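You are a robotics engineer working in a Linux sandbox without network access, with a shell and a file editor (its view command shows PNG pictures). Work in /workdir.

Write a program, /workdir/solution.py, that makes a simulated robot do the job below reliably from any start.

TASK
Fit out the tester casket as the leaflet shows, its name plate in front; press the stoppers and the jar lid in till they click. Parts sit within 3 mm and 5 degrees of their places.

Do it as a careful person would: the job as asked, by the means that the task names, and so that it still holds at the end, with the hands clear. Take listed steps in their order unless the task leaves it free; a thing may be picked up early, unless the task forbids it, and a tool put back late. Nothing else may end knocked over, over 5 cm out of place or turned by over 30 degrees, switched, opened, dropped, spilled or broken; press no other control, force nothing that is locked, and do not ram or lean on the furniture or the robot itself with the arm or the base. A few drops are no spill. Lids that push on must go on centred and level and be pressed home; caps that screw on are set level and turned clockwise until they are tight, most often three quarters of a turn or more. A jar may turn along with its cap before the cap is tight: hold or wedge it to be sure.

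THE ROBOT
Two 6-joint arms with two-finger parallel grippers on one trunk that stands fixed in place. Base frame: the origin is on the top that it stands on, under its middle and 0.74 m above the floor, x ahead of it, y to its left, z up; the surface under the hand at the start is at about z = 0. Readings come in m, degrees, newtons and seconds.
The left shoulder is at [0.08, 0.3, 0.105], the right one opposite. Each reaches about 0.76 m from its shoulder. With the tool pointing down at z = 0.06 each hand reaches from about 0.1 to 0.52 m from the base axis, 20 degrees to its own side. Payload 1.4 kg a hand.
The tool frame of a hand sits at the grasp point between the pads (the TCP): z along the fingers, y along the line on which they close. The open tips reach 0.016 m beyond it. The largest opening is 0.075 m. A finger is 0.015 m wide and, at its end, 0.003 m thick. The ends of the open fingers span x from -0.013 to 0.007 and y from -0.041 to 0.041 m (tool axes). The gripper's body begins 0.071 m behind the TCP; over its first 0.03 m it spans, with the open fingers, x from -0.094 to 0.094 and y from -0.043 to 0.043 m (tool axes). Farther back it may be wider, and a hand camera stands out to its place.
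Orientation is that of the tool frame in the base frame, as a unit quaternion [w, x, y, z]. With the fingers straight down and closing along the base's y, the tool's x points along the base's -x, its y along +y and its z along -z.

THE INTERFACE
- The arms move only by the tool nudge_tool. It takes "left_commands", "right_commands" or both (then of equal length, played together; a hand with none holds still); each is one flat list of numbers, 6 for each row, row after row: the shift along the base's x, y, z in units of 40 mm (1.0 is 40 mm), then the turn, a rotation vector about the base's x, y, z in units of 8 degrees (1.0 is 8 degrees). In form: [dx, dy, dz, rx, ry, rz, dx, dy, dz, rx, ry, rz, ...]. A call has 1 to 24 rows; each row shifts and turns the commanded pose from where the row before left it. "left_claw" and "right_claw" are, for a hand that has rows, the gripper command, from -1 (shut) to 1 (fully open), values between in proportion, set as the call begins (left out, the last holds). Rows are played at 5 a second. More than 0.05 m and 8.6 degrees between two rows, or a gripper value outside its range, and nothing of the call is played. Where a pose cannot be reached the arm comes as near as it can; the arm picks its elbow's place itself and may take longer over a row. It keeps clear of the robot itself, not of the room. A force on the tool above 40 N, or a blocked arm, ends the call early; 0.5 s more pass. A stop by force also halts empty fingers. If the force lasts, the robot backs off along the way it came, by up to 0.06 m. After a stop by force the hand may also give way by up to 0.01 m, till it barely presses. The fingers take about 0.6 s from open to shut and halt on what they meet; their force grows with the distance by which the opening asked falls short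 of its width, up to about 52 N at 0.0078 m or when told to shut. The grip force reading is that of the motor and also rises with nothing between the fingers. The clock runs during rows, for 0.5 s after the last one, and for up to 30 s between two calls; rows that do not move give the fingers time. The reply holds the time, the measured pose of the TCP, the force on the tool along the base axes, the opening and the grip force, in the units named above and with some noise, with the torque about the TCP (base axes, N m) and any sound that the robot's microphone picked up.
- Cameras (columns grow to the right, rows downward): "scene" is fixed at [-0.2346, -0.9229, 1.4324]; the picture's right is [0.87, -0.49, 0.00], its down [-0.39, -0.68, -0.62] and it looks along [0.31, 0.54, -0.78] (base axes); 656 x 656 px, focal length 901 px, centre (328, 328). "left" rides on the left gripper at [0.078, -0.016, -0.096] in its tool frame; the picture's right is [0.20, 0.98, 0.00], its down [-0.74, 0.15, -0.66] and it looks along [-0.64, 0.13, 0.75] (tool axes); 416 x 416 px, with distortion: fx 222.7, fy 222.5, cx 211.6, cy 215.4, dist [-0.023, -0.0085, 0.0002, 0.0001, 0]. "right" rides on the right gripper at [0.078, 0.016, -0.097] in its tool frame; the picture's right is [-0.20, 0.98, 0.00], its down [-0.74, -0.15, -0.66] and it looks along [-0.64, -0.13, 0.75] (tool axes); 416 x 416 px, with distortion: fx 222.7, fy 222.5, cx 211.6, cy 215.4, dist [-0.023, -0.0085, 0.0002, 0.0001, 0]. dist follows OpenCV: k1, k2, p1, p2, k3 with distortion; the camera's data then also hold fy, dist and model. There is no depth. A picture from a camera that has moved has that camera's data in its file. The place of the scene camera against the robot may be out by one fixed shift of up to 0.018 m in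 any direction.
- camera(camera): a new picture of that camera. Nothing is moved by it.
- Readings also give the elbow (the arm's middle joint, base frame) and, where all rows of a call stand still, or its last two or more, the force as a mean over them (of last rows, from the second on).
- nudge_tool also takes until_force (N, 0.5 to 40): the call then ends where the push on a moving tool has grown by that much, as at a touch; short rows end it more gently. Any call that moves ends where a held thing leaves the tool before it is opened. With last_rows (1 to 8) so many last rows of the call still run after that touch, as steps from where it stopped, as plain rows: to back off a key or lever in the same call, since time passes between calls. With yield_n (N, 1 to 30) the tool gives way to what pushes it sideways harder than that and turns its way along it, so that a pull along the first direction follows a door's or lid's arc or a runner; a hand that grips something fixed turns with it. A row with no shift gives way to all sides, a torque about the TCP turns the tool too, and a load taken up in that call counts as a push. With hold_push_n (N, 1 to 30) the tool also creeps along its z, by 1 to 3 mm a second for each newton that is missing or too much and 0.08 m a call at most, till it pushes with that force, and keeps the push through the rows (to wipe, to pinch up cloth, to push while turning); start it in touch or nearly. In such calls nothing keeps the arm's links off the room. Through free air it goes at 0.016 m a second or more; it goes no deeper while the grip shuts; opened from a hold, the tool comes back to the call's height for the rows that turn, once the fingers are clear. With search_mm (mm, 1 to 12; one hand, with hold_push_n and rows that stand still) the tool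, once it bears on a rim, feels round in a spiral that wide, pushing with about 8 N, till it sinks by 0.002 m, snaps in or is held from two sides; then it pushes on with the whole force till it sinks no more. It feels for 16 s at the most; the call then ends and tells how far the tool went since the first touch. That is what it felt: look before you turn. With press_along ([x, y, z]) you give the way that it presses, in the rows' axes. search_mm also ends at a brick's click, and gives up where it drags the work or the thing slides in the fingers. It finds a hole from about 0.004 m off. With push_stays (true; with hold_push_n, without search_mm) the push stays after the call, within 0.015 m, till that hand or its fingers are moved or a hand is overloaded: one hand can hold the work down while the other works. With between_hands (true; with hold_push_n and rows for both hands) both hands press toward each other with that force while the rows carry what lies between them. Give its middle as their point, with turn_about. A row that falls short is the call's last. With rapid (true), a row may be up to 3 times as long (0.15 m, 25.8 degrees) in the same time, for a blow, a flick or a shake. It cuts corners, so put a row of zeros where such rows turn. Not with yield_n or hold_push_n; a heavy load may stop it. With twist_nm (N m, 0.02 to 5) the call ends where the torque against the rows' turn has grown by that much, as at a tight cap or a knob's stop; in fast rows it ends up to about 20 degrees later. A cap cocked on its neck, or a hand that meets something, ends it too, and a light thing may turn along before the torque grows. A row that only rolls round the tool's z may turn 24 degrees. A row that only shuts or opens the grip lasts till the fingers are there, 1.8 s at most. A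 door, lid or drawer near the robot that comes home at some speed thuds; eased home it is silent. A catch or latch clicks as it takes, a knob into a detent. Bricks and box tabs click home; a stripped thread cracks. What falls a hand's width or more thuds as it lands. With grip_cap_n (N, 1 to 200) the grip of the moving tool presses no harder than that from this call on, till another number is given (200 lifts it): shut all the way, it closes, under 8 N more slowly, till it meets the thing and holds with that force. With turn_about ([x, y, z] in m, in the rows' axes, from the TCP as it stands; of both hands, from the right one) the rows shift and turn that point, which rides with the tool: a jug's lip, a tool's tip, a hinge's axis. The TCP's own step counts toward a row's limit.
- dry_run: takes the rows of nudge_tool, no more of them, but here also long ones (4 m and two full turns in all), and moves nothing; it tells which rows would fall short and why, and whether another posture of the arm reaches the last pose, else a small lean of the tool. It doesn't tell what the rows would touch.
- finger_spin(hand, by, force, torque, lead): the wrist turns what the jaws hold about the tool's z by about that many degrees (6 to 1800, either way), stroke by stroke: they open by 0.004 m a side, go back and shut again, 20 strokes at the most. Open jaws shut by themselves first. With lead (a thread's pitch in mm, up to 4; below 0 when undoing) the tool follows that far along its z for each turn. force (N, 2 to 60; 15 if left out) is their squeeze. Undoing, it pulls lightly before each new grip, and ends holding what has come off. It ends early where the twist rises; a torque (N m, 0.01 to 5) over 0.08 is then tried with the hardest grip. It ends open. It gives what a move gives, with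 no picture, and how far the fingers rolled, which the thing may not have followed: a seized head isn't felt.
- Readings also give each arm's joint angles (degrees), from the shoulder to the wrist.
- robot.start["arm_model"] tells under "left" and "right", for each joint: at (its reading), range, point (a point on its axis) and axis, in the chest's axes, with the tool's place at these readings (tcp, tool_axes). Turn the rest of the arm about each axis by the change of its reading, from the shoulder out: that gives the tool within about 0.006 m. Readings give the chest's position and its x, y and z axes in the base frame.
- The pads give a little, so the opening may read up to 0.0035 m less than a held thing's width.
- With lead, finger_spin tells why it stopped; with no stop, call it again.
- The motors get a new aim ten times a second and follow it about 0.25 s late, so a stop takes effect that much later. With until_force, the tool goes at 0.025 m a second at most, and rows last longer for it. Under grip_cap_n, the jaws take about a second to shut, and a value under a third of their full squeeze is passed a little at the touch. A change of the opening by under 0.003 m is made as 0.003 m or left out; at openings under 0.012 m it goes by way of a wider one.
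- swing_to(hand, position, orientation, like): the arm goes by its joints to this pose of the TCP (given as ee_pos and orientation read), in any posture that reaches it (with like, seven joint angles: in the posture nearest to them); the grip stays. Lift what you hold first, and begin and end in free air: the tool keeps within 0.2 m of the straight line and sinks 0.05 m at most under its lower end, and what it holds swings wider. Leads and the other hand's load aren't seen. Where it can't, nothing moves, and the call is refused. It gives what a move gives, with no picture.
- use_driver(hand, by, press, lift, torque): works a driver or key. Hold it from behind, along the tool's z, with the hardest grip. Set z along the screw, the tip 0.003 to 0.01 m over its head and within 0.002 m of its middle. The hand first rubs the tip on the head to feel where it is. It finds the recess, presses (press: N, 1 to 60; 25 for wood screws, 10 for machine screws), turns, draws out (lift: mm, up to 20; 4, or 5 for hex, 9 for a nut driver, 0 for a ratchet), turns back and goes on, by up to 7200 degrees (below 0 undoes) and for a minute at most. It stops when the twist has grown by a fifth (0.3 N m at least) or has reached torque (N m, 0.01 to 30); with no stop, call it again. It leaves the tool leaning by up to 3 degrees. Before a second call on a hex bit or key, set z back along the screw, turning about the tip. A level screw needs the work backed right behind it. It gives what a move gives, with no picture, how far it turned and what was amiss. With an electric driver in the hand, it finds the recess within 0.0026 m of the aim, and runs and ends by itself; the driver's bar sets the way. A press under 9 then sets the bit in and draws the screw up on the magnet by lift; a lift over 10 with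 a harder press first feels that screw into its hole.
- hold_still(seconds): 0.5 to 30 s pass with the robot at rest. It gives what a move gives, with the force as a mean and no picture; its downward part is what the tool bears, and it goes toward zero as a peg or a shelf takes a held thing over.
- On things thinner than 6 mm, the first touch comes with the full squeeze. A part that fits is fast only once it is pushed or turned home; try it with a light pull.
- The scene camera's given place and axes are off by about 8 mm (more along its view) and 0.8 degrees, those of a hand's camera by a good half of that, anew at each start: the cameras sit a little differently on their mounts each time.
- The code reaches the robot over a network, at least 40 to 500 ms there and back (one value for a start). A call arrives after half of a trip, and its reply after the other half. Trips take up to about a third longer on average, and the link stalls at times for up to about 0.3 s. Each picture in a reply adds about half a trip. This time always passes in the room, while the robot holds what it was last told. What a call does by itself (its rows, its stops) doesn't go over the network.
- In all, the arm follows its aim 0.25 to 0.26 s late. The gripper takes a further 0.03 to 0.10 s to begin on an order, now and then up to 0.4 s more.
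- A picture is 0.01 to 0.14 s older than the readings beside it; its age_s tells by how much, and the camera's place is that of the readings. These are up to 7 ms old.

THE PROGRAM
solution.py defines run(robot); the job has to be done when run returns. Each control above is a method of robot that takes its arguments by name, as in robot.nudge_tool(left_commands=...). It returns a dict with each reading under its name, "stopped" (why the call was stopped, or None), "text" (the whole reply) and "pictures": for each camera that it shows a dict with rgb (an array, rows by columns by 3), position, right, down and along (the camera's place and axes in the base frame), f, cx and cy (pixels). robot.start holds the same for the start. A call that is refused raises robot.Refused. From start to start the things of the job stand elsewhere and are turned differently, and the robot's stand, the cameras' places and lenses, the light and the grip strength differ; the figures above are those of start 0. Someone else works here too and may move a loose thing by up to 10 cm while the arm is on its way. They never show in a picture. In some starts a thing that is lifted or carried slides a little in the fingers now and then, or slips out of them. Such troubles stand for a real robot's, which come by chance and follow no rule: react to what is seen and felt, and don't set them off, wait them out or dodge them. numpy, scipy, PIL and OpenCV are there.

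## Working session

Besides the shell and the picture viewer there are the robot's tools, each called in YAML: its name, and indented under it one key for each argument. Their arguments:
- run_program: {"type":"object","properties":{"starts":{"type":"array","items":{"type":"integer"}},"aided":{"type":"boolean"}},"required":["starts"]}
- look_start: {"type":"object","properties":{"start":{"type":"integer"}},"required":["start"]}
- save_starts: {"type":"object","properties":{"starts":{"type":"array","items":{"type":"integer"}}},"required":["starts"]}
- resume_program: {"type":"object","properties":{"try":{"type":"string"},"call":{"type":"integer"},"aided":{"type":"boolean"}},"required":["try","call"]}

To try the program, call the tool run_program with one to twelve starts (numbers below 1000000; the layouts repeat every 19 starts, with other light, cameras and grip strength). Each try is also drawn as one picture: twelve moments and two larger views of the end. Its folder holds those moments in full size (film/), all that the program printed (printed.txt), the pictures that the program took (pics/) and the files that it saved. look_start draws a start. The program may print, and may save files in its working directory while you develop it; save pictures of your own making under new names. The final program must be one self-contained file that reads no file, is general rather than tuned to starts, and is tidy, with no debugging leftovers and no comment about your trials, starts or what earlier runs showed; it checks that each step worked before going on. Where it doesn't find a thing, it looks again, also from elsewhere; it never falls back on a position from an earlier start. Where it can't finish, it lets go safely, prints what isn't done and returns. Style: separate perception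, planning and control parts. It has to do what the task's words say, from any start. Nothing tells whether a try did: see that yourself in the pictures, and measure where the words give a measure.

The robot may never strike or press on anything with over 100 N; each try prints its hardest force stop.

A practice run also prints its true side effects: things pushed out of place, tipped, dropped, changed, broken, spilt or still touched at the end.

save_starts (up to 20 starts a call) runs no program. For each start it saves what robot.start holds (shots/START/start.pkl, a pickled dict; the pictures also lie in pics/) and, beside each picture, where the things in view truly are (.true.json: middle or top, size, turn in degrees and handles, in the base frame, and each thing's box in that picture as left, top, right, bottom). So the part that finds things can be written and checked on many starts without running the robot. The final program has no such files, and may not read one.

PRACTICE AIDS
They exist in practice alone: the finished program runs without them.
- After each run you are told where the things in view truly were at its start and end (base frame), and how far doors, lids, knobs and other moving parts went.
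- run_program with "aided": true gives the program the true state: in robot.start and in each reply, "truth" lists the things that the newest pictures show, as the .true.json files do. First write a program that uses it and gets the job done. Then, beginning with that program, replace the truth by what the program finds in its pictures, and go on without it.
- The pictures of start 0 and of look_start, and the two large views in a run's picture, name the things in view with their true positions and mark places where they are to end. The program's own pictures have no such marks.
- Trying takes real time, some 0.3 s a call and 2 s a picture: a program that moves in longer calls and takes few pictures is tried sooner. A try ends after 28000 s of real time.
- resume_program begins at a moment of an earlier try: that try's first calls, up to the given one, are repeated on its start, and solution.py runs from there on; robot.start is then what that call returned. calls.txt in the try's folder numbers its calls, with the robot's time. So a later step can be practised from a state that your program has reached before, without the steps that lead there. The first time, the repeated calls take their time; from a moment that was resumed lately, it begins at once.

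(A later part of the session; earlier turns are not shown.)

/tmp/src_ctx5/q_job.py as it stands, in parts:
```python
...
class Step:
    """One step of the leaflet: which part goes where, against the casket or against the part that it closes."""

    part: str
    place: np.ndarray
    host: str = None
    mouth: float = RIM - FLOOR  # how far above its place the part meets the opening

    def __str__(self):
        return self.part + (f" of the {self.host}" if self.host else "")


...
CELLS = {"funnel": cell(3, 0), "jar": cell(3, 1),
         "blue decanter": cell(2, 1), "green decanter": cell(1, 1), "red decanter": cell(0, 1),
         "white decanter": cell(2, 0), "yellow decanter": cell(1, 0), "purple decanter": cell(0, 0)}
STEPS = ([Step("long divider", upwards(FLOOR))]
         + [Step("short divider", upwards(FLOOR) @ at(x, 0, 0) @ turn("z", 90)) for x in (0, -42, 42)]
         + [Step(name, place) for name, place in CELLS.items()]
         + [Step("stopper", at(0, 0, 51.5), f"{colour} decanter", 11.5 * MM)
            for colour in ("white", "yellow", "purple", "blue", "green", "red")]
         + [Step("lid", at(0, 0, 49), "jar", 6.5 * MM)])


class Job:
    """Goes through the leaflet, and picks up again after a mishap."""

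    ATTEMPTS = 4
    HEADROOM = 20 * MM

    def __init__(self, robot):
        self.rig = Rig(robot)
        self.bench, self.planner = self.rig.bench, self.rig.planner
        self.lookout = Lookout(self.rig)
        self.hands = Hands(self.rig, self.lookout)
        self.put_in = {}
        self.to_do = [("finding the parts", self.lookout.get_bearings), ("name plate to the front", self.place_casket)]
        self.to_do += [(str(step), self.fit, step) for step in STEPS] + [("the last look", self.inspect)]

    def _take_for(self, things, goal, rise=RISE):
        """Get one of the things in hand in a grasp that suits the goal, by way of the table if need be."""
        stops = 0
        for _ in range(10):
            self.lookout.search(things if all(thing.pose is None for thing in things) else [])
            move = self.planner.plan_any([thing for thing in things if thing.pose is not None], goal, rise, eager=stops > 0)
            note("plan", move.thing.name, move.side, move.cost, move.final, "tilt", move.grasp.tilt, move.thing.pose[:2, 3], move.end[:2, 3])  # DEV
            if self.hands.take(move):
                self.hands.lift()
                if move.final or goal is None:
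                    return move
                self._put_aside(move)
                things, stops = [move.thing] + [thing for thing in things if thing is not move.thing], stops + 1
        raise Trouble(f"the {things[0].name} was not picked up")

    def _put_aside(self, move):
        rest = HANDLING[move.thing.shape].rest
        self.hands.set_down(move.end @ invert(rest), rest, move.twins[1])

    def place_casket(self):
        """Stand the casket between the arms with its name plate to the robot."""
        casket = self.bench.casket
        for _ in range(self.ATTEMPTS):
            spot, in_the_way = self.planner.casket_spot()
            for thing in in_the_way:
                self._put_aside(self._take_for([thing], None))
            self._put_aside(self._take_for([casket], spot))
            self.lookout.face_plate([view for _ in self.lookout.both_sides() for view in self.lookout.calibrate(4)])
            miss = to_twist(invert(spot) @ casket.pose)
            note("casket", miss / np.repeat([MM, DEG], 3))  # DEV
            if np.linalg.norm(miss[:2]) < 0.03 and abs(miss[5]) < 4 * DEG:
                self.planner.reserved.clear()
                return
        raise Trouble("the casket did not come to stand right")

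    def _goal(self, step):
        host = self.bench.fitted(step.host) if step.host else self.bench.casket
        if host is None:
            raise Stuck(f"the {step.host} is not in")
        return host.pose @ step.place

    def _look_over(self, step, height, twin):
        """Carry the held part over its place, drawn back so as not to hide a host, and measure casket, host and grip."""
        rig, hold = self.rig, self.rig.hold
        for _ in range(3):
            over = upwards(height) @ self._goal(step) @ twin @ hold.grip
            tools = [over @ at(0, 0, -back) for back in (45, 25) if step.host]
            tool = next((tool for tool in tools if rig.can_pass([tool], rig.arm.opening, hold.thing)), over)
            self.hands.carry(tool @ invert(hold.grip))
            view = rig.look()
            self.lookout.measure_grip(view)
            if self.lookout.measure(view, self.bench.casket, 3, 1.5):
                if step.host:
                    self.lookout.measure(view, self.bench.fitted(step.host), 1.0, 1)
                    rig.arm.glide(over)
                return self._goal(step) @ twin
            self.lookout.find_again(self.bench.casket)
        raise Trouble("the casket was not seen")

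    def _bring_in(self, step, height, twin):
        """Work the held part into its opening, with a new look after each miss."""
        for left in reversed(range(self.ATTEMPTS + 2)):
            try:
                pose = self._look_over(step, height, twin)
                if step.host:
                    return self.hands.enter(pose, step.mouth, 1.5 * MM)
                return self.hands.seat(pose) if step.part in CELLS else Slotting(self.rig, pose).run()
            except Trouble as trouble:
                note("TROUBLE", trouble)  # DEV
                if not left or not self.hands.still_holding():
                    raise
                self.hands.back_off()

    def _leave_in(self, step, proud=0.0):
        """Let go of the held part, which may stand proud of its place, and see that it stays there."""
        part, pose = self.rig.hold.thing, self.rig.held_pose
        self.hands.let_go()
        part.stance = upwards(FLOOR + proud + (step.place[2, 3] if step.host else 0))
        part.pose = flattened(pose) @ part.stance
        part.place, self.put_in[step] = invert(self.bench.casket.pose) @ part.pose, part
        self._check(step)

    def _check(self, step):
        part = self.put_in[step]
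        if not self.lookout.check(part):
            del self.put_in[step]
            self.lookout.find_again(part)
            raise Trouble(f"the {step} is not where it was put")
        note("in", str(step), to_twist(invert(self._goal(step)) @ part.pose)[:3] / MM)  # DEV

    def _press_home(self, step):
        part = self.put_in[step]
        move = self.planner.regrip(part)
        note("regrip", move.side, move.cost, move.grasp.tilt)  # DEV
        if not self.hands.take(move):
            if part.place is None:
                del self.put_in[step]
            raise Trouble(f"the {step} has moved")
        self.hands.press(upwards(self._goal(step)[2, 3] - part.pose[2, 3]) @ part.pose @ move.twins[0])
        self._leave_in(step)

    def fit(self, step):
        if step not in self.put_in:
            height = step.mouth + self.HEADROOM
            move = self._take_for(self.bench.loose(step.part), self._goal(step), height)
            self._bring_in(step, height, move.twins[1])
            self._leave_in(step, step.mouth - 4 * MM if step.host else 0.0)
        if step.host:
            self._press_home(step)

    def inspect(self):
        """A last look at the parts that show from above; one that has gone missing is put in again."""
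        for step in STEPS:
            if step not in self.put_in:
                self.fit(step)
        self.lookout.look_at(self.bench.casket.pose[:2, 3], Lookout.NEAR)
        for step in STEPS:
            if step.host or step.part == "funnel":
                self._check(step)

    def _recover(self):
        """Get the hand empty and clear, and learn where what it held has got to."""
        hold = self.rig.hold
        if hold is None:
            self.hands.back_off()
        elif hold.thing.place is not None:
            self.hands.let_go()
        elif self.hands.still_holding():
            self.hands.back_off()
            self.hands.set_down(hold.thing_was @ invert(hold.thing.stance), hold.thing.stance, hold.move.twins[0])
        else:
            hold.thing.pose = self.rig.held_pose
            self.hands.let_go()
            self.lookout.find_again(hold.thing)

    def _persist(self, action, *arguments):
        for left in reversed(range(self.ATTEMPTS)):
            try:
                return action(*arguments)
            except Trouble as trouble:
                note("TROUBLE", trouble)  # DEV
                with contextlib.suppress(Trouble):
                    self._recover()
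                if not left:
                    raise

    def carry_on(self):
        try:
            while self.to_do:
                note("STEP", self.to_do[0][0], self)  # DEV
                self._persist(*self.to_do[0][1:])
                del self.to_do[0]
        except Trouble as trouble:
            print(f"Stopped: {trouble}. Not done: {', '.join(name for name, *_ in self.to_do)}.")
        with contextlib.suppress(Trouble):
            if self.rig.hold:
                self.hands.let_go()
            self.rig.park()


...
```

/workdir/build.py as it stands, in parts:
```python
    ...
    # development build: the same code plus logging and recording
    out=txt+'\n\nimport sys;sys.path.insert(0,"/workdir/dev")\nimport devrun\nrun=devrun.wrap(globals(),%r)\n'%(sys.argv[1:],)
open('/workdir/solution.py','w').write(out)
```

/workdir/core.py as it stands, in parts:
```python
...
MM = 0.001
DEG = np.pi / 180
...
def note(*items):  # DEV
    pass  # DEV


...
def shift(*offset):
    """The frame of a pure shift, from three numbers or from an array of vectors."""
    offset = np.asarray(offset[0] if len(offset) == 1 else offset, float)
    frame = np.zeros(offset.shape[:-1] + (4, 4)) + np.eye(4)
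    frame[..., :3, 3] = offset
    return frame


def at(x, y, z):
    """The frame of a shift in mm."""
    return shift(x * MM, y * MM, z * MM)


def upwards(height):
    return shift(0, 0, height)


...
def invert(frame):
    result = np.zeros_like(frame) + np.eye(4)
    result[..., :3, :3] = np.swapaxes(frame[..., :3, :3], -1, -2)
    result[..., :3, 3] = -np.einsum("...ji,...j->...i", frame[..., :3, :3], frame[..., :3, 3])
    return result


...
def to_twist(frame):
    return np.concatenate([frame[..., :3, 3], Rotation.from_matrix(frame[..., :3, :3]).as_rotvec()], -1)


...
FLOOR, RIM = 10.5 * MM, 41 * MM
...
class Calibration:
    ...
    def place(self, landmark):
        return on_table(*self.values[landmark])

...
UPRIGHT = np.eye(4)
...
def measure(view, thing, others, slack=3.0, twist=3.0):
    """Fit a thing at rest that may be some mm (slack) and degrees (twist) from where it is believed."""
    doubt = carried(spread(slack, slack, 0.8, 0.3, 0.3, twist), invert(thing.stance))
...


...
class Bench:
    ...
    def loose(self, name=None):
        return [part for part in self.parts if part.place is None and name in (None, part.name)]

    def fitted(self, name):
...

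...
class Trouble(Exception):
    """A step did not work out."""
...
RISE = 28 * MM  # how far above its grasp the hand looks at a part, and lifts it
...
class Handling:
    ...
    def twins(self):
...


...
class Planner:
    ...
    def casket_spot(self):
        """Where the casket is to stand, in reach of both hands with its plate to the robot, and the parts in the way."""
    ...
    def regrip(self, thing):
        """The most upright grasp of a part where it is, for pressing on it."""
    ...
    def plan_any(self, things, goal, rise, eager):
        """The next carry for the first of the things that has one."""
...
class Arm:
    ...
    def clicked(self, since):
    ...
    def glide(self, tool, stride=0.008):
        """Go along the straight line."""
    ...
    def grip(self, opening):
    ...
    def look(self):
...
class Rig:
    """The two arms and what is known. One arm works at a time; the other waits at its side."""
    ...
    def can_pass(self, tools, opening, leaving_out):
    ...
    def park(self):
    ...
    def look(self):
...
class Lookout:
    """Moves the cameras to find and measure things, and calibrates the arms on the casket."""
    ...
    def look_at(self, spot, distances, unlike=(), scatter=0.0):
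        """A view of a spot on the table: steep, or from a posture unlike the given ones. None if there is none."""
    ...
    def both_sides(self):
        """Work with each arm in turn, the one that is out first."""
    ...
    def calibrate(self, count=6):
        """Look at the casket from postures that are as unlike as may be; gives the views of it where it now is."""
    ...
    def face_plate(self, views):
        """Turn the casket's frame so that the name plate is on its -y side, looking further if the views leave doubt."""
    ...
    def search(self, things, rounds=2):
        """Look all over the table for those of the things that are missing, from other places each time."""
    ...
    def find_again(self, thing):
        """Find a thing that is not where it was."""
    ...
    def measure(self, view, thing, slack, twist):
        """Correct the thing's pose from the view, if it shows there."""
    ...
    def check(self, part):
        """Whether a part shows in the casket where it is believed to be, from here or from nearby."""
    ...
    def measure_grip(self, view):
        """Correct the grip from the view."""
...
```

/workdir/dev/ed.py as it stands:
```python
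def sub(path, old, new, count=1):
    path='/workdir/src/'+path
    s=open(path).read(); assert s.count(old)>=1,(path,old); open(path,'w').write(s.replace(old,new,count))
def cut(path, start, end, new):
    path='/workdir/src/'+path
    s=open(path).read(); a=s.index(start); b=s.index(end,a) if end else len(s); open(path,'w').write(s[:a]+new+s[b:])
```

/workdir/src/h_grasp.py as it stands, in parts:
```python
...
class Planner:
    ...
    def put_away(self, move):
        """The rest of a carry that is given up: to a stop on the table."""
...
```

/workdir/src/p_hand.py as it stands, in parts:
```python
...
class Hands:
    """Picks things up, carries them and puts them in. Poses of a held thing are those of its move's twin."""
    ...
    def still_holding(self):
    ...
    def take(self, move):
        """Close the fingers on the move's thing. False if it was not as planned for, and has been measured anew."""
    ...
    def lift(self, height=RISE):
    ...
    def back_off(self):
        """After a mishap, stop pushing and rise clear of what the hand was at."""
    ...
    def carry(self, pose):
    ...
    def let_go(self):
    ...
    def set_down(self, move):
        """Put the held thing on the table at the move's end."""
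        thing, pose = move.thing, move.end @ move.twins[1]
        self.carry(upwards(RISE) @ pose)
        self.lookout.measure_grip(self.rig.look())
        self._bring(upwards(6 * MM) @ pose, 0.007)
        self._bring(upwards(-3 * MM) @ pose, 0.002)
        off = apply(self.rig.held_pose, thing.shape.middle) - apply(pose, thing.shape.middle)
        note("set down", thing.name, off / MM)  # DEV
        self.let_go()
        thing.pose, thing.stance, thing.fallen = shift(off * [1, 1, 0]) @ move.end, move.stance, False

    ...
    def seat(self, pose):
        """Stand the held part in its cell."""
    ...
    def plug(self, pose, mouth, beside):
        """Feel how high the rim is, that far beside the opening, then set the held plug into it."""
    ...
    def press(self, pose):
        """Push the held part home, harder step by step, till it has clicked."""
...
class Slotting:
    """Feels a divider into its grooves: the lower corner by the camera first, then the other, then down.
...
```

```bash
cd /workdir && cat > /tmp/e1.py <<'EOF'
import sys; sys.path.insert(0,'/workdir/dev')
from ed import *
sub('q_job.py','''    mouth: float = RIM - FLOOR  # how far above its place the part meets the opening
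''','''    mouth: float = RIM - FLOOR  # how far above its place the part meets the opening
    beside: float = 0.0  # how far beside a host's opening the part bears on its rim
''')
sub('q_job.py','''f"{colour} decanter", 11.5 * MM)''','''f"{colour} decanter", 11.5 * MM, 7.5 * MM)''')
sub('q_job.py','''"jar", 6.5 * MM)''','''"jar", 6.5 * MM, 5 * MM)''')
cut('q_job.py','class Job:',None,'''class Job:
    """Goes through the leaflet, and picks up again after a mishap."""

    HEADROOM = 20 * MM

    def __init__(self, robot):
        self.rig = Rig(robot)
        self.bench, self.planner = self.rig.bench, self.rig.planner
        self.lookout = Lookout(self.rig)
        self.hands = Hands(self.rig, self.lookout)
        self.put_in, self.clicked = {}, set()

    def _take_for(self, things, goal, rise=RISE):
        """Get one of the things in hand in a grasp that suits the goal, by way of the table if need be."""
        stops = 0
        for _ in range(10):
            self.lookout.search(things if all(thing.pose is None for thing in things) else [])
            move = self.planner.plan_any([thing for thing in things if thing.pose is not None], goal, rise, eager=stops > 0)
            note("plan", move.thing.name, move.side, move.cost, move.stance is None, "tilt", move.grasp.tilt, move.grasp.cost, move.thing.pose[:2, 3], move.end[:2, 3])  # DEV
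            if self.hands.take(move):
                self.hands.lift()
                if move.stance is None or goal is None:
                    return move
                self.hands.set_down(move)
                things, stops = [move.thing] + [thing for thing in things if thing is not move.thing], stops + 1
        raise Trouble(f"the {things[0].name} was not picked up")

    def place_casket(self):
        """Stand the casket between the arms with its name plate to the robot."""
        note("STEP", "casket", self)  # DEV
        casket = self.bench.casket
        spot, in_the_way = self.planner.casket_spot()
        for thing in in_the_way:
            self.hands.set_down(self._take_for([thing], None))
        self.hands.set_down(self._take_for([casket], spot))
        self.lookout.face_plate([view for _ in self.lookout.both_sides() for view in self.lookout.calibrate(4)])
        miss = to_twist(invert(spot) @ casket.pose)
        note("casket", miss / np.repeat([MM, DEG], 3))  # DEV
        if np.linalg.norm(miss[:2]) > 0.03 or abs(miss[5]) > 4 * DEG:
            raise Trouble("the casket did not come to stand right")
        self.planner.reserved.clear()

    def _goal(self, step):
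        host = self.bench.fitted(step.host) if step.host else self.bench.casket
        if host is None:
            raise Trouble(f"the {step.host} is not in")
        return host.pose @ step.place

    def _look_over(self, step, height, twin):
        """Carry the held part over its place, drawn back so as not to hide a host, and measure casket, host and grip."""
        rig, hold = self.rig, self.rig.hold
        for _ in range(3):
            over = upwards(height) @ self._goal(step) @ twin @ hold.grip
            tools = [over @ at(0, 0, -back) for back in (45, 25) if step.host]
            tool = next((tool for tool in tools if rig.can_pass([tool], rig.arm.opening, hold.thing)), over)
            self.hands.carry(tool @ invert(hold.grip))
            view = rig.look()
            self.lookout.measure_grip(view)
            if self.lookout.measure(view, self.bench.casket, 3, 1.5):
                if step.host:
                    self.lookout.measure(view, self.bench.fitted(step.host), 1.0, 1)
                    rig.arm.glide(over)
                return self._goal(step) @ twin
            self.lookout.find_again(self.bench.casket)
        raise Trouble("the casket was not seen")

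    def _bring_in(self, step, height, twin):
        """Work the held part into its opening, with a new look after each miss."""
        for left in reversed(range(3)):
            try:
                pose = self._look_over(step, height, twin)
                if step.host:
                    return self.hands.plug(pose, step.mouth, step.beside)
                return self.hands.seat(pose) if step.part in CELLS else Slotting(self.rig, pose).run()
            except Trouble as trouble:
                note("TROUBLE", trouble)  # DEV
                fallen_in = np.linalg.norm((self.rig.held_pose - self._goal(step))[:2, 3]) < 10 * MM
                if not self.hands.still_holding() and fallen_in:
                    return None
                if not left or not self.hands.still_holding():
                    raise
                self.hands.back_off()

    def _leave_in(self, step, proud=0.0):
        """Let go of the held part, which may stand proud of its place, and see that it is there."""
        part = self.rig.hold.thing
        self.hands.let_go()
        part.pose, part.fallen = upwards(proud) @ self._goal(step), False
        part.stance = upwards(step.place[2, 3] + (FLOOR + proud if step.host else 0))
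        part.place, self.put_in[step] = invert(self.bench.casket.pose) @ part.pose, part
        if not self.lookout.check(part):
            self.lookout.find_again(part)
            raise Trouble(f"the {step} is not where it was put")
        note("in", str(step), to_twist(invert(self._goal(step)) @ part.pose)[:3] / MM)  # DEV

    def _press_home(self, step):
        part = self.put_in[step]
        move = self.planner.regrip(part)
        note("regrip", move.side, move.cost, move.grasp.tilt)  # DEV
        if not self.hands.take(move):
            raise Trouble(f"the {step} has moved")
        self.hands.press(upwards(self._goal(step)[2, 3] - part.pose[2, 3]) @ part.pose @ move.twins[0])
        self.clicked.add(step)
        self._leave_in(step)

    def fit(self, step):
        note("STEP", step, self)  # DEV
        if step not in self.put_in:
            height = step.mouth + self.HEADROOM
            move = self._take_for(self.bench.loose(step.part), self._goal(step), height)
            self._bring_in(step, height, move.twins[1])
            self._leave_in(step, step.mouth - 4 * MM if step.host else 0.0)
        if step.host:
            self._press_home(step)

    def open_steps(self):
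        """The steps that are not done, or have come undone."""
        self.put_in = {step: part for step, part in self.put_in.items() if part.place is not None}
        self.clicked &= set(self.put_in)
        return [step for step in STEPS if step not in (self.clicked if step.host else self.put_in)]

    def inspect(self):
        """Check the parts that stand out of the casket uncovered, and find those that have gone from there."""
        covered = {step.host for step in self.put_in}
        parts = [part for step, part in self.put_in.items()
                 if part.place is not None and (step.host or step.part in CELLS) and part.name not in covered]
        if parts:
            self.lookout.look_at(self.bench.casket.pose[:2, 3], Lookout.NEAR)
        for part in [part for part in parts if not self.lookout.check(part)]:
            self.lookout.find_again(part)

    def fit_out(self):
        """Take the open steps in their order, and look at the result."""
        while self.open_steps():
            self.fit(self.open_steps()[0])
        note("STEP", "last look", self)  # DEV
        self.inspect()
        if self.open_steps():
            raise Trouble(f"the {self.open_steps()[0]} has come out")

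    def _empty_hand(self):
        """Get the hand empty and clear, and learn where what it held has got to."""
        hold = self.rig.hold
        if hold is None:
            self.hands.back_off()
        elif hold.thing.place is not None:
            self.hands.let_go()
        elif self.hands.still_holding():
            self.hands.back_off()
            self.hands.set_down(self.planner.put_away(hold.move))
        else:
            hold.thing.pose = self.rig.held_pose
            self.hands.let_go()
            self.lookout.find_again(hold.thing)

    def _persist(self, action, attempts):
        for attempt in range(attempts):
            try:
                if attempt:
                    self._empty_hand()
                    self.inspect()
                return action()
            except Trouble as trouble:
                note("TROUBLE", trouble)  # DEV
                if attempt == attempts - 1:
                    raise

    def carry_on(self):
        stages = [("finding the parts", self.lookout.get_bearings, 3), ("name plate to the front", self.place_casket, 5),
                  ("the last look", self.fit_out, 12)]
        try:
            while stages:
                self._persist(*stages[0][1:])
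                del stages[0]
        except Trouble as trouble:
            undone = [name for name, *_ in stages[:-1]] + ([str(step) for step in self.open_steps()] or [stages[-1][0]])
            print(f"Stopped: {trouble}. Not done: {', '.join(undone)}.")
        for action in (self._empty_hand, self._empty_hand, self.hands.let_go):
            with contextlib.suppress(Trouble):
                if self.rig.hold:
                    action()
        with contextlib.suppress(Trouble):
            self.rig.park()


def run(robot):
    Job(robot).carry_on()
''')
sub('p_hand.py','''        thing.pose, thing.stance, thing.fallen = shift(off * [1, 1, 0]) @ move.end, move.stance, False''','''        thing.pose, thing.fallen = shift(off * [1, 1, 0]) @ move.end, False
        thing.stance = UPRIGHT if move.stance is None else move.stance''')
EOF
python3 /tmp/e1.py && python3 build.py && python3 -c "import core" && python3 -m pyflakes core.py 2>&1 | head
```

```text
python3.13: No module named pyflakes
```

run_program:
  starts: [6,7]
  aided: true

```text
start 6: the program ran to its end; ended at 4343 s after 1987 calls; force stops 0; side effects: none; picture: runs/021_start6/film.png
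truly, at the start (base frame, m): tester casket middle [0.378, -0.096, 0.021], turned -80.0 degrees; long divider middle [0.473, -0.359, 0.022], turned -85.0 degrees; short divider middle [0.421, -0.311, 0.022], turned -85.0 degrees; short divider middle [0.43, -0.415, 0.022], turned -85.0 degrees; short divider middle [0.378, -0.368, 0.022], turned -85.0 degrees; red decanter middle [0.124, -0.072, 0.032], turned -159.0 degrees; green decanter middle [0.184, -0.133, 0.032], turned -103.0 degrees; blue decanter middle [0.406, 0.206, 0.032], turned -22.0 degrees; purple decanter middle [0.369, 0.114, 0.032], turned 161.0 degrees; yellow decanter middle [0.284, 0.076, 0.032], turned 154.0 degrees; white decanter middle [0.396, 0.271, 0.032], turned -74.0 degrees; oudh jar middle [0.487, 0.199, 0.028], turned 86.0 degrees; copper funnel middle [0.591, 0.166, 0.028], turned -37.0 degrees; decanter stopper middle [0.258, -0.126, 0.009], turned -122.0 degrees; decanter stopper middle [0.18, -0.051, 0.009], turned -53.0 degrees; decanter stopper middle [0.345, -0.567, 0.009], turned -176.0 degrees
truly, at the end (base frame, m): tester casket middle [0.206, 0.0, 0.021], turned -90.0 degrees; long divider middle [0.206, 0.0, 0.025], turned -90.0 degrees; short divider middle [0.206, -0.001, 0.025], turned 180.0 degrees; short divider middle [0.206, 0.041, 0.025], turned 0.0 degrees; short divider middle [0.206, -0.042, 0.025], turned 0.0 degrees; red decanter middle [0.226, 0.063, 0.042], turned 90.0 degrees; green decanter middle [0.227, 0.02, 0.042], turned -89.0 degrees; blue decanter middle [0.226, -0.022, 0.042], turned -90.0 degrees; purple decanter middle [0.216, 0.157, 0.018], turned 50.0 degrees; yellow decanter middle [0.184, 0.021, 0.042], turned -90.0 degrees;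 white decanter middle [0.186, -0.021, 0.042], turned 0.0 degrees; oudh jar middle [0.225, -0.063, 0.038], turned 60.0 degrees; copper funnel middle [0.184, -0.065, 0.038], turned -52.0 degrees; decanter stopper middle [0.192, 0.071, 0.025], turned 117.0 degrees; decanter stopper middle [0.002, 0.064, 0.009], turned -161.0 degrees; decanter stopper middle [0.175, 0.052, 0.027], turned 113.0 degrees
Stopped: the part was not found. Not done: purple decanter, stopper of the purple decanter, stopper of the blue decanter, stopper of the green decanter, stopper of the red decanter, lid of the jar.
461 LOST white decanter [0.394 0.271 0.000]
805 TROUBLE the stopper did not go in
837 LOST stopper [0.184 0.063 0.069]
913 TROUBLE the stopper of the purple decanter is not where it was put
994 LOST stopper [0.185 0.063 0.069]
1073 TROUBLE the stopper of the purple decanter is not where it was put
calls 1987 t 4343 cpu 302

start 7: the program ran to its end; ended at 1829 s after 1083 calls; force stops 0; side effects: none; picture: runs/021_start7/film.png
truly, at the start (base frame, m): tester casket middle [0.34, -0.002, 0.021], turned -91.0 degrees; long divider middle [0.468, -0.289, 0.022], turned -95.0 degrees; short divider middle [0.424, -0.233, 0.022], turned -95.0 degrees; short divider middle [0.416, -0.337, 0.022], turned -95.0 degrees; short divider middle [0.372, -0.281, 0.022], turned -95.0 degrees; red decanter middle [0.197, -0.089, 0.032], turned 41.0 degrees; green decanter middle [0.232, -0.205, 0.032], turned 162.0 degrees; blue decanter middle [0.453, 0.003, 0.032], turned -175.0 degrees; purple decanter middle [0.385, 0.184, 0.032], turned 161.0 degrees; yellow decanter middle [0.282, 0.266, 0.032], turned 140.0 degrees; white decanter middle [0.494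, 0.236, 0.032], turned 47.0 degrees; oudh jar middle [0.243, 0.133, 0.028], turned -97.0 degrees; copper funnel middle [0.452, 0.38, 0.028], turned 117.0 degrees; decanter stopper middle [0.474, -0.126, 0.009], turned -86.0 degrees; decanter stopper middle [0.229, -0.032, 0.009], turned 133.0 degrees; decanter stopper middle [0.527, -0.356, 0.009], turned 84.0 degrees
truly, at the end (base frame, m): tester casket middle [0.208, -0.001, 0.021], turned -90.0 degrees; long divider middle [0.208, -0.001, 0.025], turned 90.0 degrees; short divider middle [0.209, 0.041, 0.025], turned 180.0 degrees; short divider middle [0.208, -0.001, 0.025], turned 180.0 degrees; short divider middle [0.208, -0.043, 0.025], turned 179.0 degrees; red decanter middle [0.23, 0.061, 0.042], turned 90.0 degrees; green decanter middle [0.228, 0.022, 0.042], turned 180.0 degrees; blue decanter middle [0.228, -0.024, 0.042], turned -90.0 degrees; purple decanter middle [0.187, 0.061, 0.042], turned 90.0 degrees; yellow decanter middle [0.188, 0.02, 0.042], turned 90.0 degrees; white decanter middle [0.187, -0.021, 0.042], turned 1.0 degrees; oudh jar middle [0.228, -0.064, 0.038], turned -56.0 degrees; copper funnel middle [0.186, -0.063, 0.038], turned 59.0 degrees; decanter stopper middle [0.23, 0.062, 0.079], turned 75.0 degrees; decanter stopper middle [0.187, 0.061, 0.079], turned 19.0 degrees; decanter stopper middle [0.228, 0.022, 0.079], turned -59.0 degrees
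calls 1083 t 1829 cpu 116
```

```bash
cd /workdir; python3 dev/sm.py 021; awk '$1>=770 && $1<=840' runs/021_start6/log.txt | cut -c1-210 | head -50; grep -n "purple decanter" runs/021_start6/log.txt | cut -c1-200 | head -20
```

```text
021_start6 steps 27 snap 2 enter 21 stops 9 slot 28 t 4192 cpu 293) | 461 LOST white decanter [0.394 0.271 0.000]; 805 the stopper did not go in; 837 LOST stopper [0.184 0.063 0.069]; 913 the stopper of the purple decanter is not where it was put; 994 LOST stopper [0.185 0.063 0.069]; 1073 the stopper of the purple decanter is not where it was put; 1153 LOST stopper [0.184 0.063 0.069]; 1232 the stopper of the purple decanter is not where it was put; 1248 the left arm was stopped (left hand out of reach, approached as f; 1271 LOST purple decanter [0.185 0.063 0.010]; 1428 the part was not found; 1509 the part was not found; 1590 the part was not found; 1676 the 
021_start7 steps 21 snap 7 enter 25 stops 7 slot 29 t 1817 cpu 113) | 
774 entered [-3.1 -2.2 9.2] 2.29
780 entered [-3.0 -2.6 9.3] 2.20
786 entered [-3.2 -3.3 9.0] 2.52
792 entered [-4.0 -2.5 9.3] 2.21
798 entered [-4.1 -0.9 9.5] 1.99
804 entered [-4.0 -2.3 9.1] 2.40
805 TROUBLE the stopper did not go in
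810 grip stopper 0.71 0.49 17 [-0.4 0.6 -0.1 0.0 0.1 0.0] |T [0.198 0.092 0.141] 106 3
810 measure casket 0.86 0.50 222 [0.782 0.416 -0.015] [-0.041 0.040 0.132] |T [0.206 0.000 0.021] -90 0
810 measure purple decanter 0.61 0.02 84 [0.728 0.229 -0.310] [-0.190 -0.240 0.189] |T [0.216 0.157 0.018] 50 90
816 rim [7.2 1.2 5.4] 6.09
822 entered [0.2 0.9 2.2] 9.30
826 measure casket 0.97 0.50 181 [1.0 -0.3 -0.5] [0.012 0.018 0.048] |T [0.206 0.000 0.021] -90 0
826 measure stopper 0.52 0.07 42 [3.3 3.1 -0.0] [-0.275 -0.381 -0.004] |T 
829 measure casket 0.91 0.50 179 [-0.418 -0.285 0.628] [-0.022 -0.031 -0.091] |T [0.206 0.000 0.021] -90 0
829 measure stopper 0.63 0.08 51 [1.6 -3.1 -0.2] [-0.092 0.136 0.002] |T 
832 measure casket 0.89 0.50 285 [1.5 -0.5 0.0] [0.008 -0.039 0.246] |T [0.206 0.000 0.021] -90 0
832 measure stopper 0.29 0.02 65 [2.9 -1.2 -0.5] [-0.223 0.035 0.000] |T 
835 measure casket 0.88 0.50 295 [-1.0 -0.1 -0.2] [0.153 -0.100 -0.324] |T [0.206 0.000 0.021] -90 0
835 measure stopper 0.36 0.02 66 [0.605 0.753 0.124] [-0.133 -0.038 -0.000] |T 
837 LOST stopper [0.184 0.063 0.069]
31:72 find purple decanter [0.367 0.114] -18.51 0.89 0.88
270:526 STEP purple decanter (t 1138 cpu 59)
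271:526 plan purple decanter left 0.56 True tilt 0.00 0.00 [0.367 0.114] [0.186 0.062]
272:529 measure purple decanter 0.88 0.94 129 [1.6 1.2 -0.5] [-0.0 -0.0 -1.0] |T [0.369 0.114 0.032] 161 0
273:534 measure purple decanter 0.64 0.82 156 [0.1 -1.2 1.1] [0.113 -0.116 -0.758] |T [0.369 0.114 0.032] 161 0
274:539 took purple decanter [0.3 -0.5 -0.0 0.2 -0.1 0.1]
276:544 grip purple decanter 0.84 0.68 91 [-0.8 -0.4 0.0 0.3 0.2 0.2] |T [0.184 0.060 0.092] -179 1
281:554 measure purple decanter 0.79 0.83 121 [-0.388 0.733 0.442] [0.1 -0.1 1.1] |T [0.184 0.063 0.042] -179 0
282:554 in purple decanter [-0.734 -0.386 0.443] |T [0.184 0.063 0.042] -179 0
350:710 STEP stopper of the purple decanter (t 1554 cpu 115)
365:752 measure purple decanter 0.93 0.56 83 [-0.739 -0.375 -0.062] [-0.123 0.191 -0.215] |T [0.184 0.063 0.042] -179 0
378:810 measure purple decanter 0.61 0.02 84 [0.728 0.229 -0.310] [-0.190 -0.240 0.189] |T [0.216 0.157 0.018] 50 90
390:913 TROUBLE the stopper of the purple decanter is not where it was put
405:924 STEP stopper of the purple decanter (t 1970 cpu 139)
420:967 measure purple decanter 0.47 0.02 80 [0.770 0.262 -0.070] [-0.057 -0.214 0.110] |T [0.216 0.157 0.018] 50 90
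441:1073 TROUBLE the stopper of the purple decanter is not where it was put
456:1084 STEP stopper of the purple decanter (t 2324 cpu 162)
471:1127 measure purple decanter 0.55 0.02 76 [0.753 -0.351 -0.243] [-0.281 -0.130 -0.399] |T [0.216 0.157 0.018] 50 90
490:1232 TROUBLE the stopper of the purple decanter is not where it was put
505:1243 STEP stopper of the purple decanter (t 2674 cpu 185)
```

```bash
cd /workdir && cat dev/pics.py dev/calls.py dev/track.py; python3 dev/track.py 021_start6 "purple decanter" | tail -12
```

```text
"""pics.py RUN a b [step] [cols] [size]: the program's pictures between two calls into v/a.png"""
import sys,os;sys.path[:0]=['/workdir','/workdir/dev']
import rec,numpy as np,cv2
from show import grid
if os.path.exists('/workdir/v/a.png'): os.remove('/workdir/v/a.png')
L=rec.load(sys.argv[1]);a,b=int(sys.argv[2]),int(sys.argv[3]);st,n,S=[int(x) for x in (sys.argv[4:]+['1','4','300'][len(sys.argv)-4:])];ims=[]
for i in range(a,min(b+1,len(L))):
    for k,p in (rec.unpack(L[i][2]).get('pictures') or {}).items():
        if L[i][0]=='camera':
            im=cv2.resize(np.ascontiguousarray(p['rgb'][::-1,::-1]),(S,S),interpolation=cv2.INTER_AREA if S<416 else cv2.INTER_CUBIC);cv2.putText(im,f'{i} {k}',(3,13),0,.45,(0,0,255),1);ims.append(im)
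grid(ims[::st],n)
"""calls.py RUN a b name... : readings and truth"""
import sys;sys.path[:0]=['/workdir','/workdir/dev']
import rec,numpy as np
L=rec.load(sys.argv[1])
for i in range(int(sys.argv[2]),int(sys.argv[3])+1):
    n,kw,r=L[i];s=kw.get('hand') or kw.get('camera') or next((k[:-9] for k in kw if k.endswith('commands')),'left')
    T=[(t['name'].split()[0],np.round(np.array(t['centre'])*1000,1).tolist(),int(t['yaw']),t['tilt']) for t in r.get('truth') or [] if any(a in t['name'] for a in sys.argv[4:])]
    print(i,n[:5],s[0],len(kw.get(s+'_commands',[]))//6,kw.get(s+'_claw','') and round(kw[s+'_claw'],2),r.get('time_s'),r.get(s+'_ee_pos'),r.get(s+'_grip_width'),r.get(s+'_ft_force'),r.get('heard') or '',r.get('stopped') or '',*T)
import sys;sys.path[:0]=['/workdir','/workdir/dev']
import rec,numpy as np
L=rec.load(sys.argv[1]);last=None
for i,(n,kw,r) in enumerate(L):
    for t in r.get('truth') or []:
        if sys.argv[2] in t['name']:
            s=(tuple(np.round(t['centre'],3).tolist()),t['yaw'],t['tilt'])
            if last is None or np.abs(np.array(s[0])-last[0]).max()>.0015: print(i,t['name'],s);last=s
788 purple decanter ((0.184, 0.063, 0.045), -179.0, 3)
792 purple decanter ((0.184, 0.061, 0.044), -179.0, 6)
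793 purple decanter ((0.185, 0.063, 0.048), -179.0, 3)
794 purple decanter ((0.184, 0.063, 0.044), 179.0, 5)
796 purple decanter ((0.184, 0.063, 0.046), 179.0, 4)
798 purple decanter ((0.184, 0.06, 0.044), -180.0, 6)
799 purple decanter ((0.184, 0.063, 0.048), -180.0, 5)
800 purple decanter ((0.184, 0.063, 0.045), -178.0, 4)
804 purple decanter ((0.184, 0.061, 0.044), -179.0, 6)
805 purple decanter ((0.184, 0.063, 0.048), -180.0, 5)
807 purple decanter ((0.184, 0.064, 0.062), 180.0, 5)
808 purple decanter ((0.216, 0.157, 0.018), 50.0, 90)
```

```bash
cd /workdir && awk '$1>=710 && $1<=775' runs/021_start6/log.txt | cut -c1-190; python3 dev/calls.py 021_start6 758 776 purple | cut -c1-200; grep -E " (rim|entered) " runs/021_start7/log.txt | tr '\n' ';' | cut -c1-1500
```

```text
710 measure casket 0.91 0.50 210 [1.1 -1.0 0.6] [-0.124 -0.041 0.042] |T [0.206 0.000 0.021] -90 0
710 measure stopper 0.78 0.97 60 [0.2 1.5 0.4] [0.180 -0.058 0.004] |T 
710 in stopper of the yellow decanter [-1.5 0.2 0.4]
710 STEP stopper of the purple decanter (t 1554 cpu 115)
710 plan stopper left 4.98 False tilt 75.00 0.00 [0.249 -0.140] [0.358 -0.078]
713 measure stopper 0.95 0.90 80 [1.6 0.8 -0.4] [-1.2 -0.0 0.0] |T 
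718 measure stopper 0.95 0.80 75 [-0.8 -1.7 -0.0] [1.5 0.1 -0.0] |T 
723 took stopper [0.1 0.1 -0.7 -0.0 0.2 -0.1]
724 width 16.20
728 grip stopper 0.89 0.55 37 [1.4 -0.4 -1.1 -0.0 -0.3 -0.5] |T [0.352 -0.060 0.034] -20 90
730 set down stopper [-1.5 0.7 -1.5]
733 plan stopper left 2.11 True tilt 45.00 0.00 [0.357 -0.077] [0.185 0.064]
736 measure stopper 0.93 0.92 73 [5.5 3.6 -0.4] [0.8 0.0 0.0] |T 
740 measure stopper 0.72 0.74 65 [0.137 0.227 0.749] [0.219 0.074 -0.002] |T 
746 took stopper [0.3 -0.7 -0.2 0.1 0.1 -0.1]
747 width 15.80
752 grip stopper 0.88 0.53 16 [-0.6 0.2 -0.1 -0.0 0.0 -0.0] |T [0.200 0.091 0.141] 106 0
752 measure casket 0.88 0.50 200 [-2.2 0.2 -0.4] [0.089 0.045 -0.102] |T [0.206 0.000 0.021] -90 0
752 measure purple decanter 0.93 0.56 83 [-0.739 -0.375 -0.062] [-0.123 0.191 -0.215] |T [0.184 0.063 0.042] -179 0
758 rim [6.2 -0.7 9.8] 1.72
764 entered [-3.2 0.1 10.4] 1.07
768 entered [-2.4 -2.9 8.6] 2.86
774 entered [-3.1 -2.2 9.2] 2.29
758 nudge l 6  1659.1 [0.1897, 0.0754, 0.0986] 0.0158 [-0.1, -0.5, 4.3]   ('purple', [184.0, 63.0, 42.0], -179, 0)
759 nudge l 4  1660.8 [0.1897, 0.0772, 0.1058] 0.0158 [0.8, -1.1, -2.7]   ('purple', [184.0, 63.0, 42.0], -179, 0)
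760 nudge l 4  1662.5 [0.1846, 0.0698, 0.1019] 0.0158 [2.5, 0.5, 0.4]   ('purple', [184.0, 63.0, 42.0], -179, 0)
761 nudge l 3  1664.0 [0.1856, 0.0708, 0.1023] 0.0158 [-0.5, -0.9, -0.9]   ('purple', [184.0, 63.0, 42.0], -179, 0)
762 nudge l 3  1665.5 [0.1859, 0.0699, 0.1034] 0.0158 [0.9, -0.7, -0.1]   ('purple', [184.0, 63.0, 42.0], -179, 0)
763 nudge l 3  1667.0 [0.1857, 0.0702, 0.1016] 0.0158 [-0.7, 0.0, 1.0]   ('purple', [184.0, 63.0, 42.0], -179, 0)
764 nudge l 7  1669.3 [0.1849, 0.0681, 0.0985] 0.0158 [0.5, 0.4, 5.1]   ('purple', [184.0, 63.0, 42.0], -179, 0)
765 nudge l 4  1671.0 [0.1857, 0.0711, 0.1057] 0.0158 [0.3, -0.3, -2.8]   ('purple', [184.0, 63.0, 42.0], -179, 0)
766 nudge l 3  1672.6 [0.186, 0.0698, 0.1021] 0.0158 [-2.8, 2.0, -0.6]   ('purple', [184.0, 63.0, 42.0], -179, 0)
767 nudge l 3  1674.0 [0.1872, 0.0701, 0.1026] 0.0158 [2.3, -1.0, -0.7]   ('purple', [184.0, 63.0, 42.0], -179, 0)
768 nudge l 7  1676.4 [0.1875, 0.0671, 0.0966] 0.0158 [0.5, 0.8, 4.1]   ('purple', [185.0, 61.0, 43.0], 180, 3)
769 nudge l 5  1678.3 [0.1867, 0.0708, 0.1045] 0.0158 [0.2, 0.0, -3.3]   ('purple', [185.0, 64.0, 49.0], 180, 2)
770 nudge l 3  1679.9 [0.1849, 0.0698, 0.0988] 0.0158 [-1.5, 1.1, 0.2]   ('purple', [184.0, 64.0, 44.0], -180, 4)
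771 nudge l 3  1681.5 [0.1861, 0.0705, 0.101] 0.0158 [1.9, -0.4, -3.4]   ('purple', [184.0, 63.0, 45.0], 180, 4)
772 nudge l 3  1683.0 [0.1871, 0.0692, 0.1023] 0.0158 [-1.8, 0.4, -2.2]   ('purple', [185.0, 63.0, 47.0], 180, 3)
773 nudge l 3  1684.5 [0.1859, 0.0699, 0.1019] 0.0158 [-0.1, 0.1, 1.1]   ('purple', [184.0, 64.0, 46.0], -180, 2)
774 nudge l 7  1686.9 [0.1857, 0.0662, 0.0973] 0.0158 [-0.3, -0.2, 4.2]   ('purple', [184.0, 61.0, 43.0], -180, 5)
775 nudge l 4  1688.6 [0.1856, 0.0707, 0.1033] 0.0158 [-1.0, -1.0, -2.9]   ('purple', [184.0, 64.0, 48.0], 180, 4)
776 nudge l 3  1690.2 [0.1857, 0.0702, 0.1002] 0.0158 [3.7, -1.1, 0.0]   ('purple', [184.0, 64.0, 45.0], -179, 4)
318 entered [-0.8 1.7 20.0] 10.50;347 entered [-0.6 0.5 21.6] 8.93;375 entered [-0.0 0.5 20.1] 10.42;402 entered [-0.1 0.1 20.8] 9.69;427 entered [2.4 -0.7 32.8] -2.26;433 entered [-0.1 -0.7 20.6] 9.94;462 entered [-1.2 -2.2 19.6] 10.94;489 entered [-1.5 -0.0 19.2] 11.29;519 entered [-1.3 -0.9 21.3] 9.20;573 rim [6.5 -0.4 8.9] 2.59;579 entered [-0.9 -1.1 7.1] 4.43;655 rim [5.0 5.3 8.4] 3.06;660 entered [-1.6 -0.3 8.7] 2.78;666 entered [-2.8 0.5 10.0] 1.54;672 entered [-1.2 2.6 9.9] 1.57;677 entered [-5.2 1.1 10.3] 1.23;683 entered [0.4 -0.3 8.6] 2.85;687 entered [-0.8 -2.5 8.6] 2.91;693 entered [-2.4 2.7 9.8] 1.70;698 entered [-1.9 -1.7 8.4] 3.07;776 rim [-9.4 0.6 9.4] 2.10;782 entered [-1.6 -2.4 8.6] 2.90;788 entered [-1.8 -1.4 8.4] 3.06;865 rim [5.5 0.8 11.0] 0.53;870 entered [-1.5 -0.4 7.8] 3.70;923 rim [-7.2 5.5 10.3] 1.23;929 entered [-0.6 1.0 7.9] 3.64;978 rim [6.8 -0.7 9.5] 1.96;984 entered [-1.6 -0.3 8.5] 3.00;990 entered [-2.0 -0.8 8.5] 3.03;1039 rim [-0.8 -6.3 5.7] 0.79;1045 entered [-0.1 -0.4 1.3] 5.20;
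```

```bash
cd /workdir && grep -E " (press|pressed|in stopper|in lid) " runs/021_start7/log.txt | cut -c1-110 | head -42; grep -E "measure stopper" runs/021_start7/log.txt | grep -o "|T .*" | sort | uniq -c | sort -rn | head -8
```

```text
583 in stopper of the white decanter [0.6 0.6 7.7]
594 press 3 [-0.3 -0.4 3.0] [2.2 2.8 9.4] 
595 press 6 [-0.6 -0.3 2.8] [1.3 -1.5 10.0] 
596 press 9 [-1.1 -0.2 2.3] [0.5 -0.3 12.8] 
597 press 12 [-1.2 -0.3 -0.9] [-1.6 -1.1 12.9] snap
598 press 15 [-1.5 -0.6 -0.7] [-1.8 -2.0 13.2] 
600 pressed [0.1 -0.4 -1.3]
604 in stopper of the white decanter [0.7 -1.2 -1.4]
702 in stopper of the yellow decanter [2.0 0.2 7.2]
714 press 3 [-0.1 -0.6 3.6] [-0.3 0.8 8.0] 
715 press 6 [-0.1 -0.6 2.9] [-1.6 -2.9 8.3] 
716 press 9 [-0.7 -0.9 3.0] [0.1 -0.7 14.6] 
717 press 12 [-1.1 -1.0 2.7] [-0.7 2.3 17.0] 
718 press 15 [-1.2 -1.0 2.4] [-0.4 -1.0 18.0] 
719 press 18 [-1.4 -0.7 -1.3] [-1.2 1.9 20.3] snap
720 press 21 [-1.3 -0.3 -1.3] [-0.3 -1.0 19.4] 
722 pressed [0.2 0.1 -2.2]
726 in stopper of the yellow decanter [2.1 1.2 -0.0]
792 in stopper of the purple decanter [-0.5 -0.8 7.4]
801 press 3 [-0.1 0.5 4.5] [1.4 -1.6 10.1] 
802 press 6 [-0.0 0.8 4.0] [0.6 -1.5 12.9] 
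803 press 9 [-0.7 1.0 3.7] [-0.5 -2.4 15.9] 
804 press 12 [-0.9 1.2 3.8] [-3.1 -0.2 16.6] 
805 press 15 [-1.4 1.3 3.3] [-0.7 0.4 20.4] 
806 press 18 [-1.8 1.4 0.0] [-1.5 1.0 19.6] snap
807 press 21 [-2.1 1.1 0.0] [-1.0 -2.3 21.2] 
809 pressed [-0.2 1.0 -1.4]
813 in stopper of the purple decanter [0.442 -0.138 0.228]
874 in stopper of the blue decanter [-0.4 -1.2 7.5]
886 press 3 [-0.2 0.7 4.5] [-0.6 0.3 9.1] 
887 press 6 [-0.4 0.5 3.2] [0.0 -0.5 11.2] 
888 press 9 [-0.4 0.4 2.1] [-0.7 1.1 12.9] 
889 press 12 [-0.9 0.1 0.0] [-0.2 -1.2 13.5] snap
890 press 15 [-1.1 0.3 0.1] [-0.5 -1.1 16.0] 
892 pressed [0.3 1.3 -0.8]
896 in stopper of the blue decanter [0.4 0.1 -0.9]
933 in stopper of the green decanter [-2.8 -0.5 7.6]
943 press 3 [-0.1 1.3 4.4] [0.8 1.1 9.7] 
944 press 6 [-0.6 1.2 3.9] [0.4 0.1 11.2] 
945 press 9 [-0.9 1.2 3.7] [-0.4 0.2 13.6] 
946 press 12 [-1.1 1.2 3.1] [-1.8 -1.7 15.2] 
947 press 15 [-1.1 0.9 0.3] [0.1 0.0 16.3] snap
     18 |T 
      7 |T [0.230 0.062 0.079] 75 1;[0.187 0.061 0.079] 19 0;[0.228 0.022 0.079] -59 1
      5 |T [0.187 0.061 0.079] 19 0;[0.188 0.020 0.079] -72 1
      4 |T [0.187 0.061 0.079] 19 0
      3 |T [0.187 0.061 0.079] 19 0;[0.228 0.022 0.079] -59 1
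      2 |T [0.230 0.062 0.088] 75 1;[0.187 0.061 0.079] 19 0;[0.228 0.022 0.079] -59 1
      2 |T [0.188 0.020 0.079] -72 1
      2 |T [0.187 0.063 0.088] 19 3;[0.188 0.020 0.079] -72 1
```

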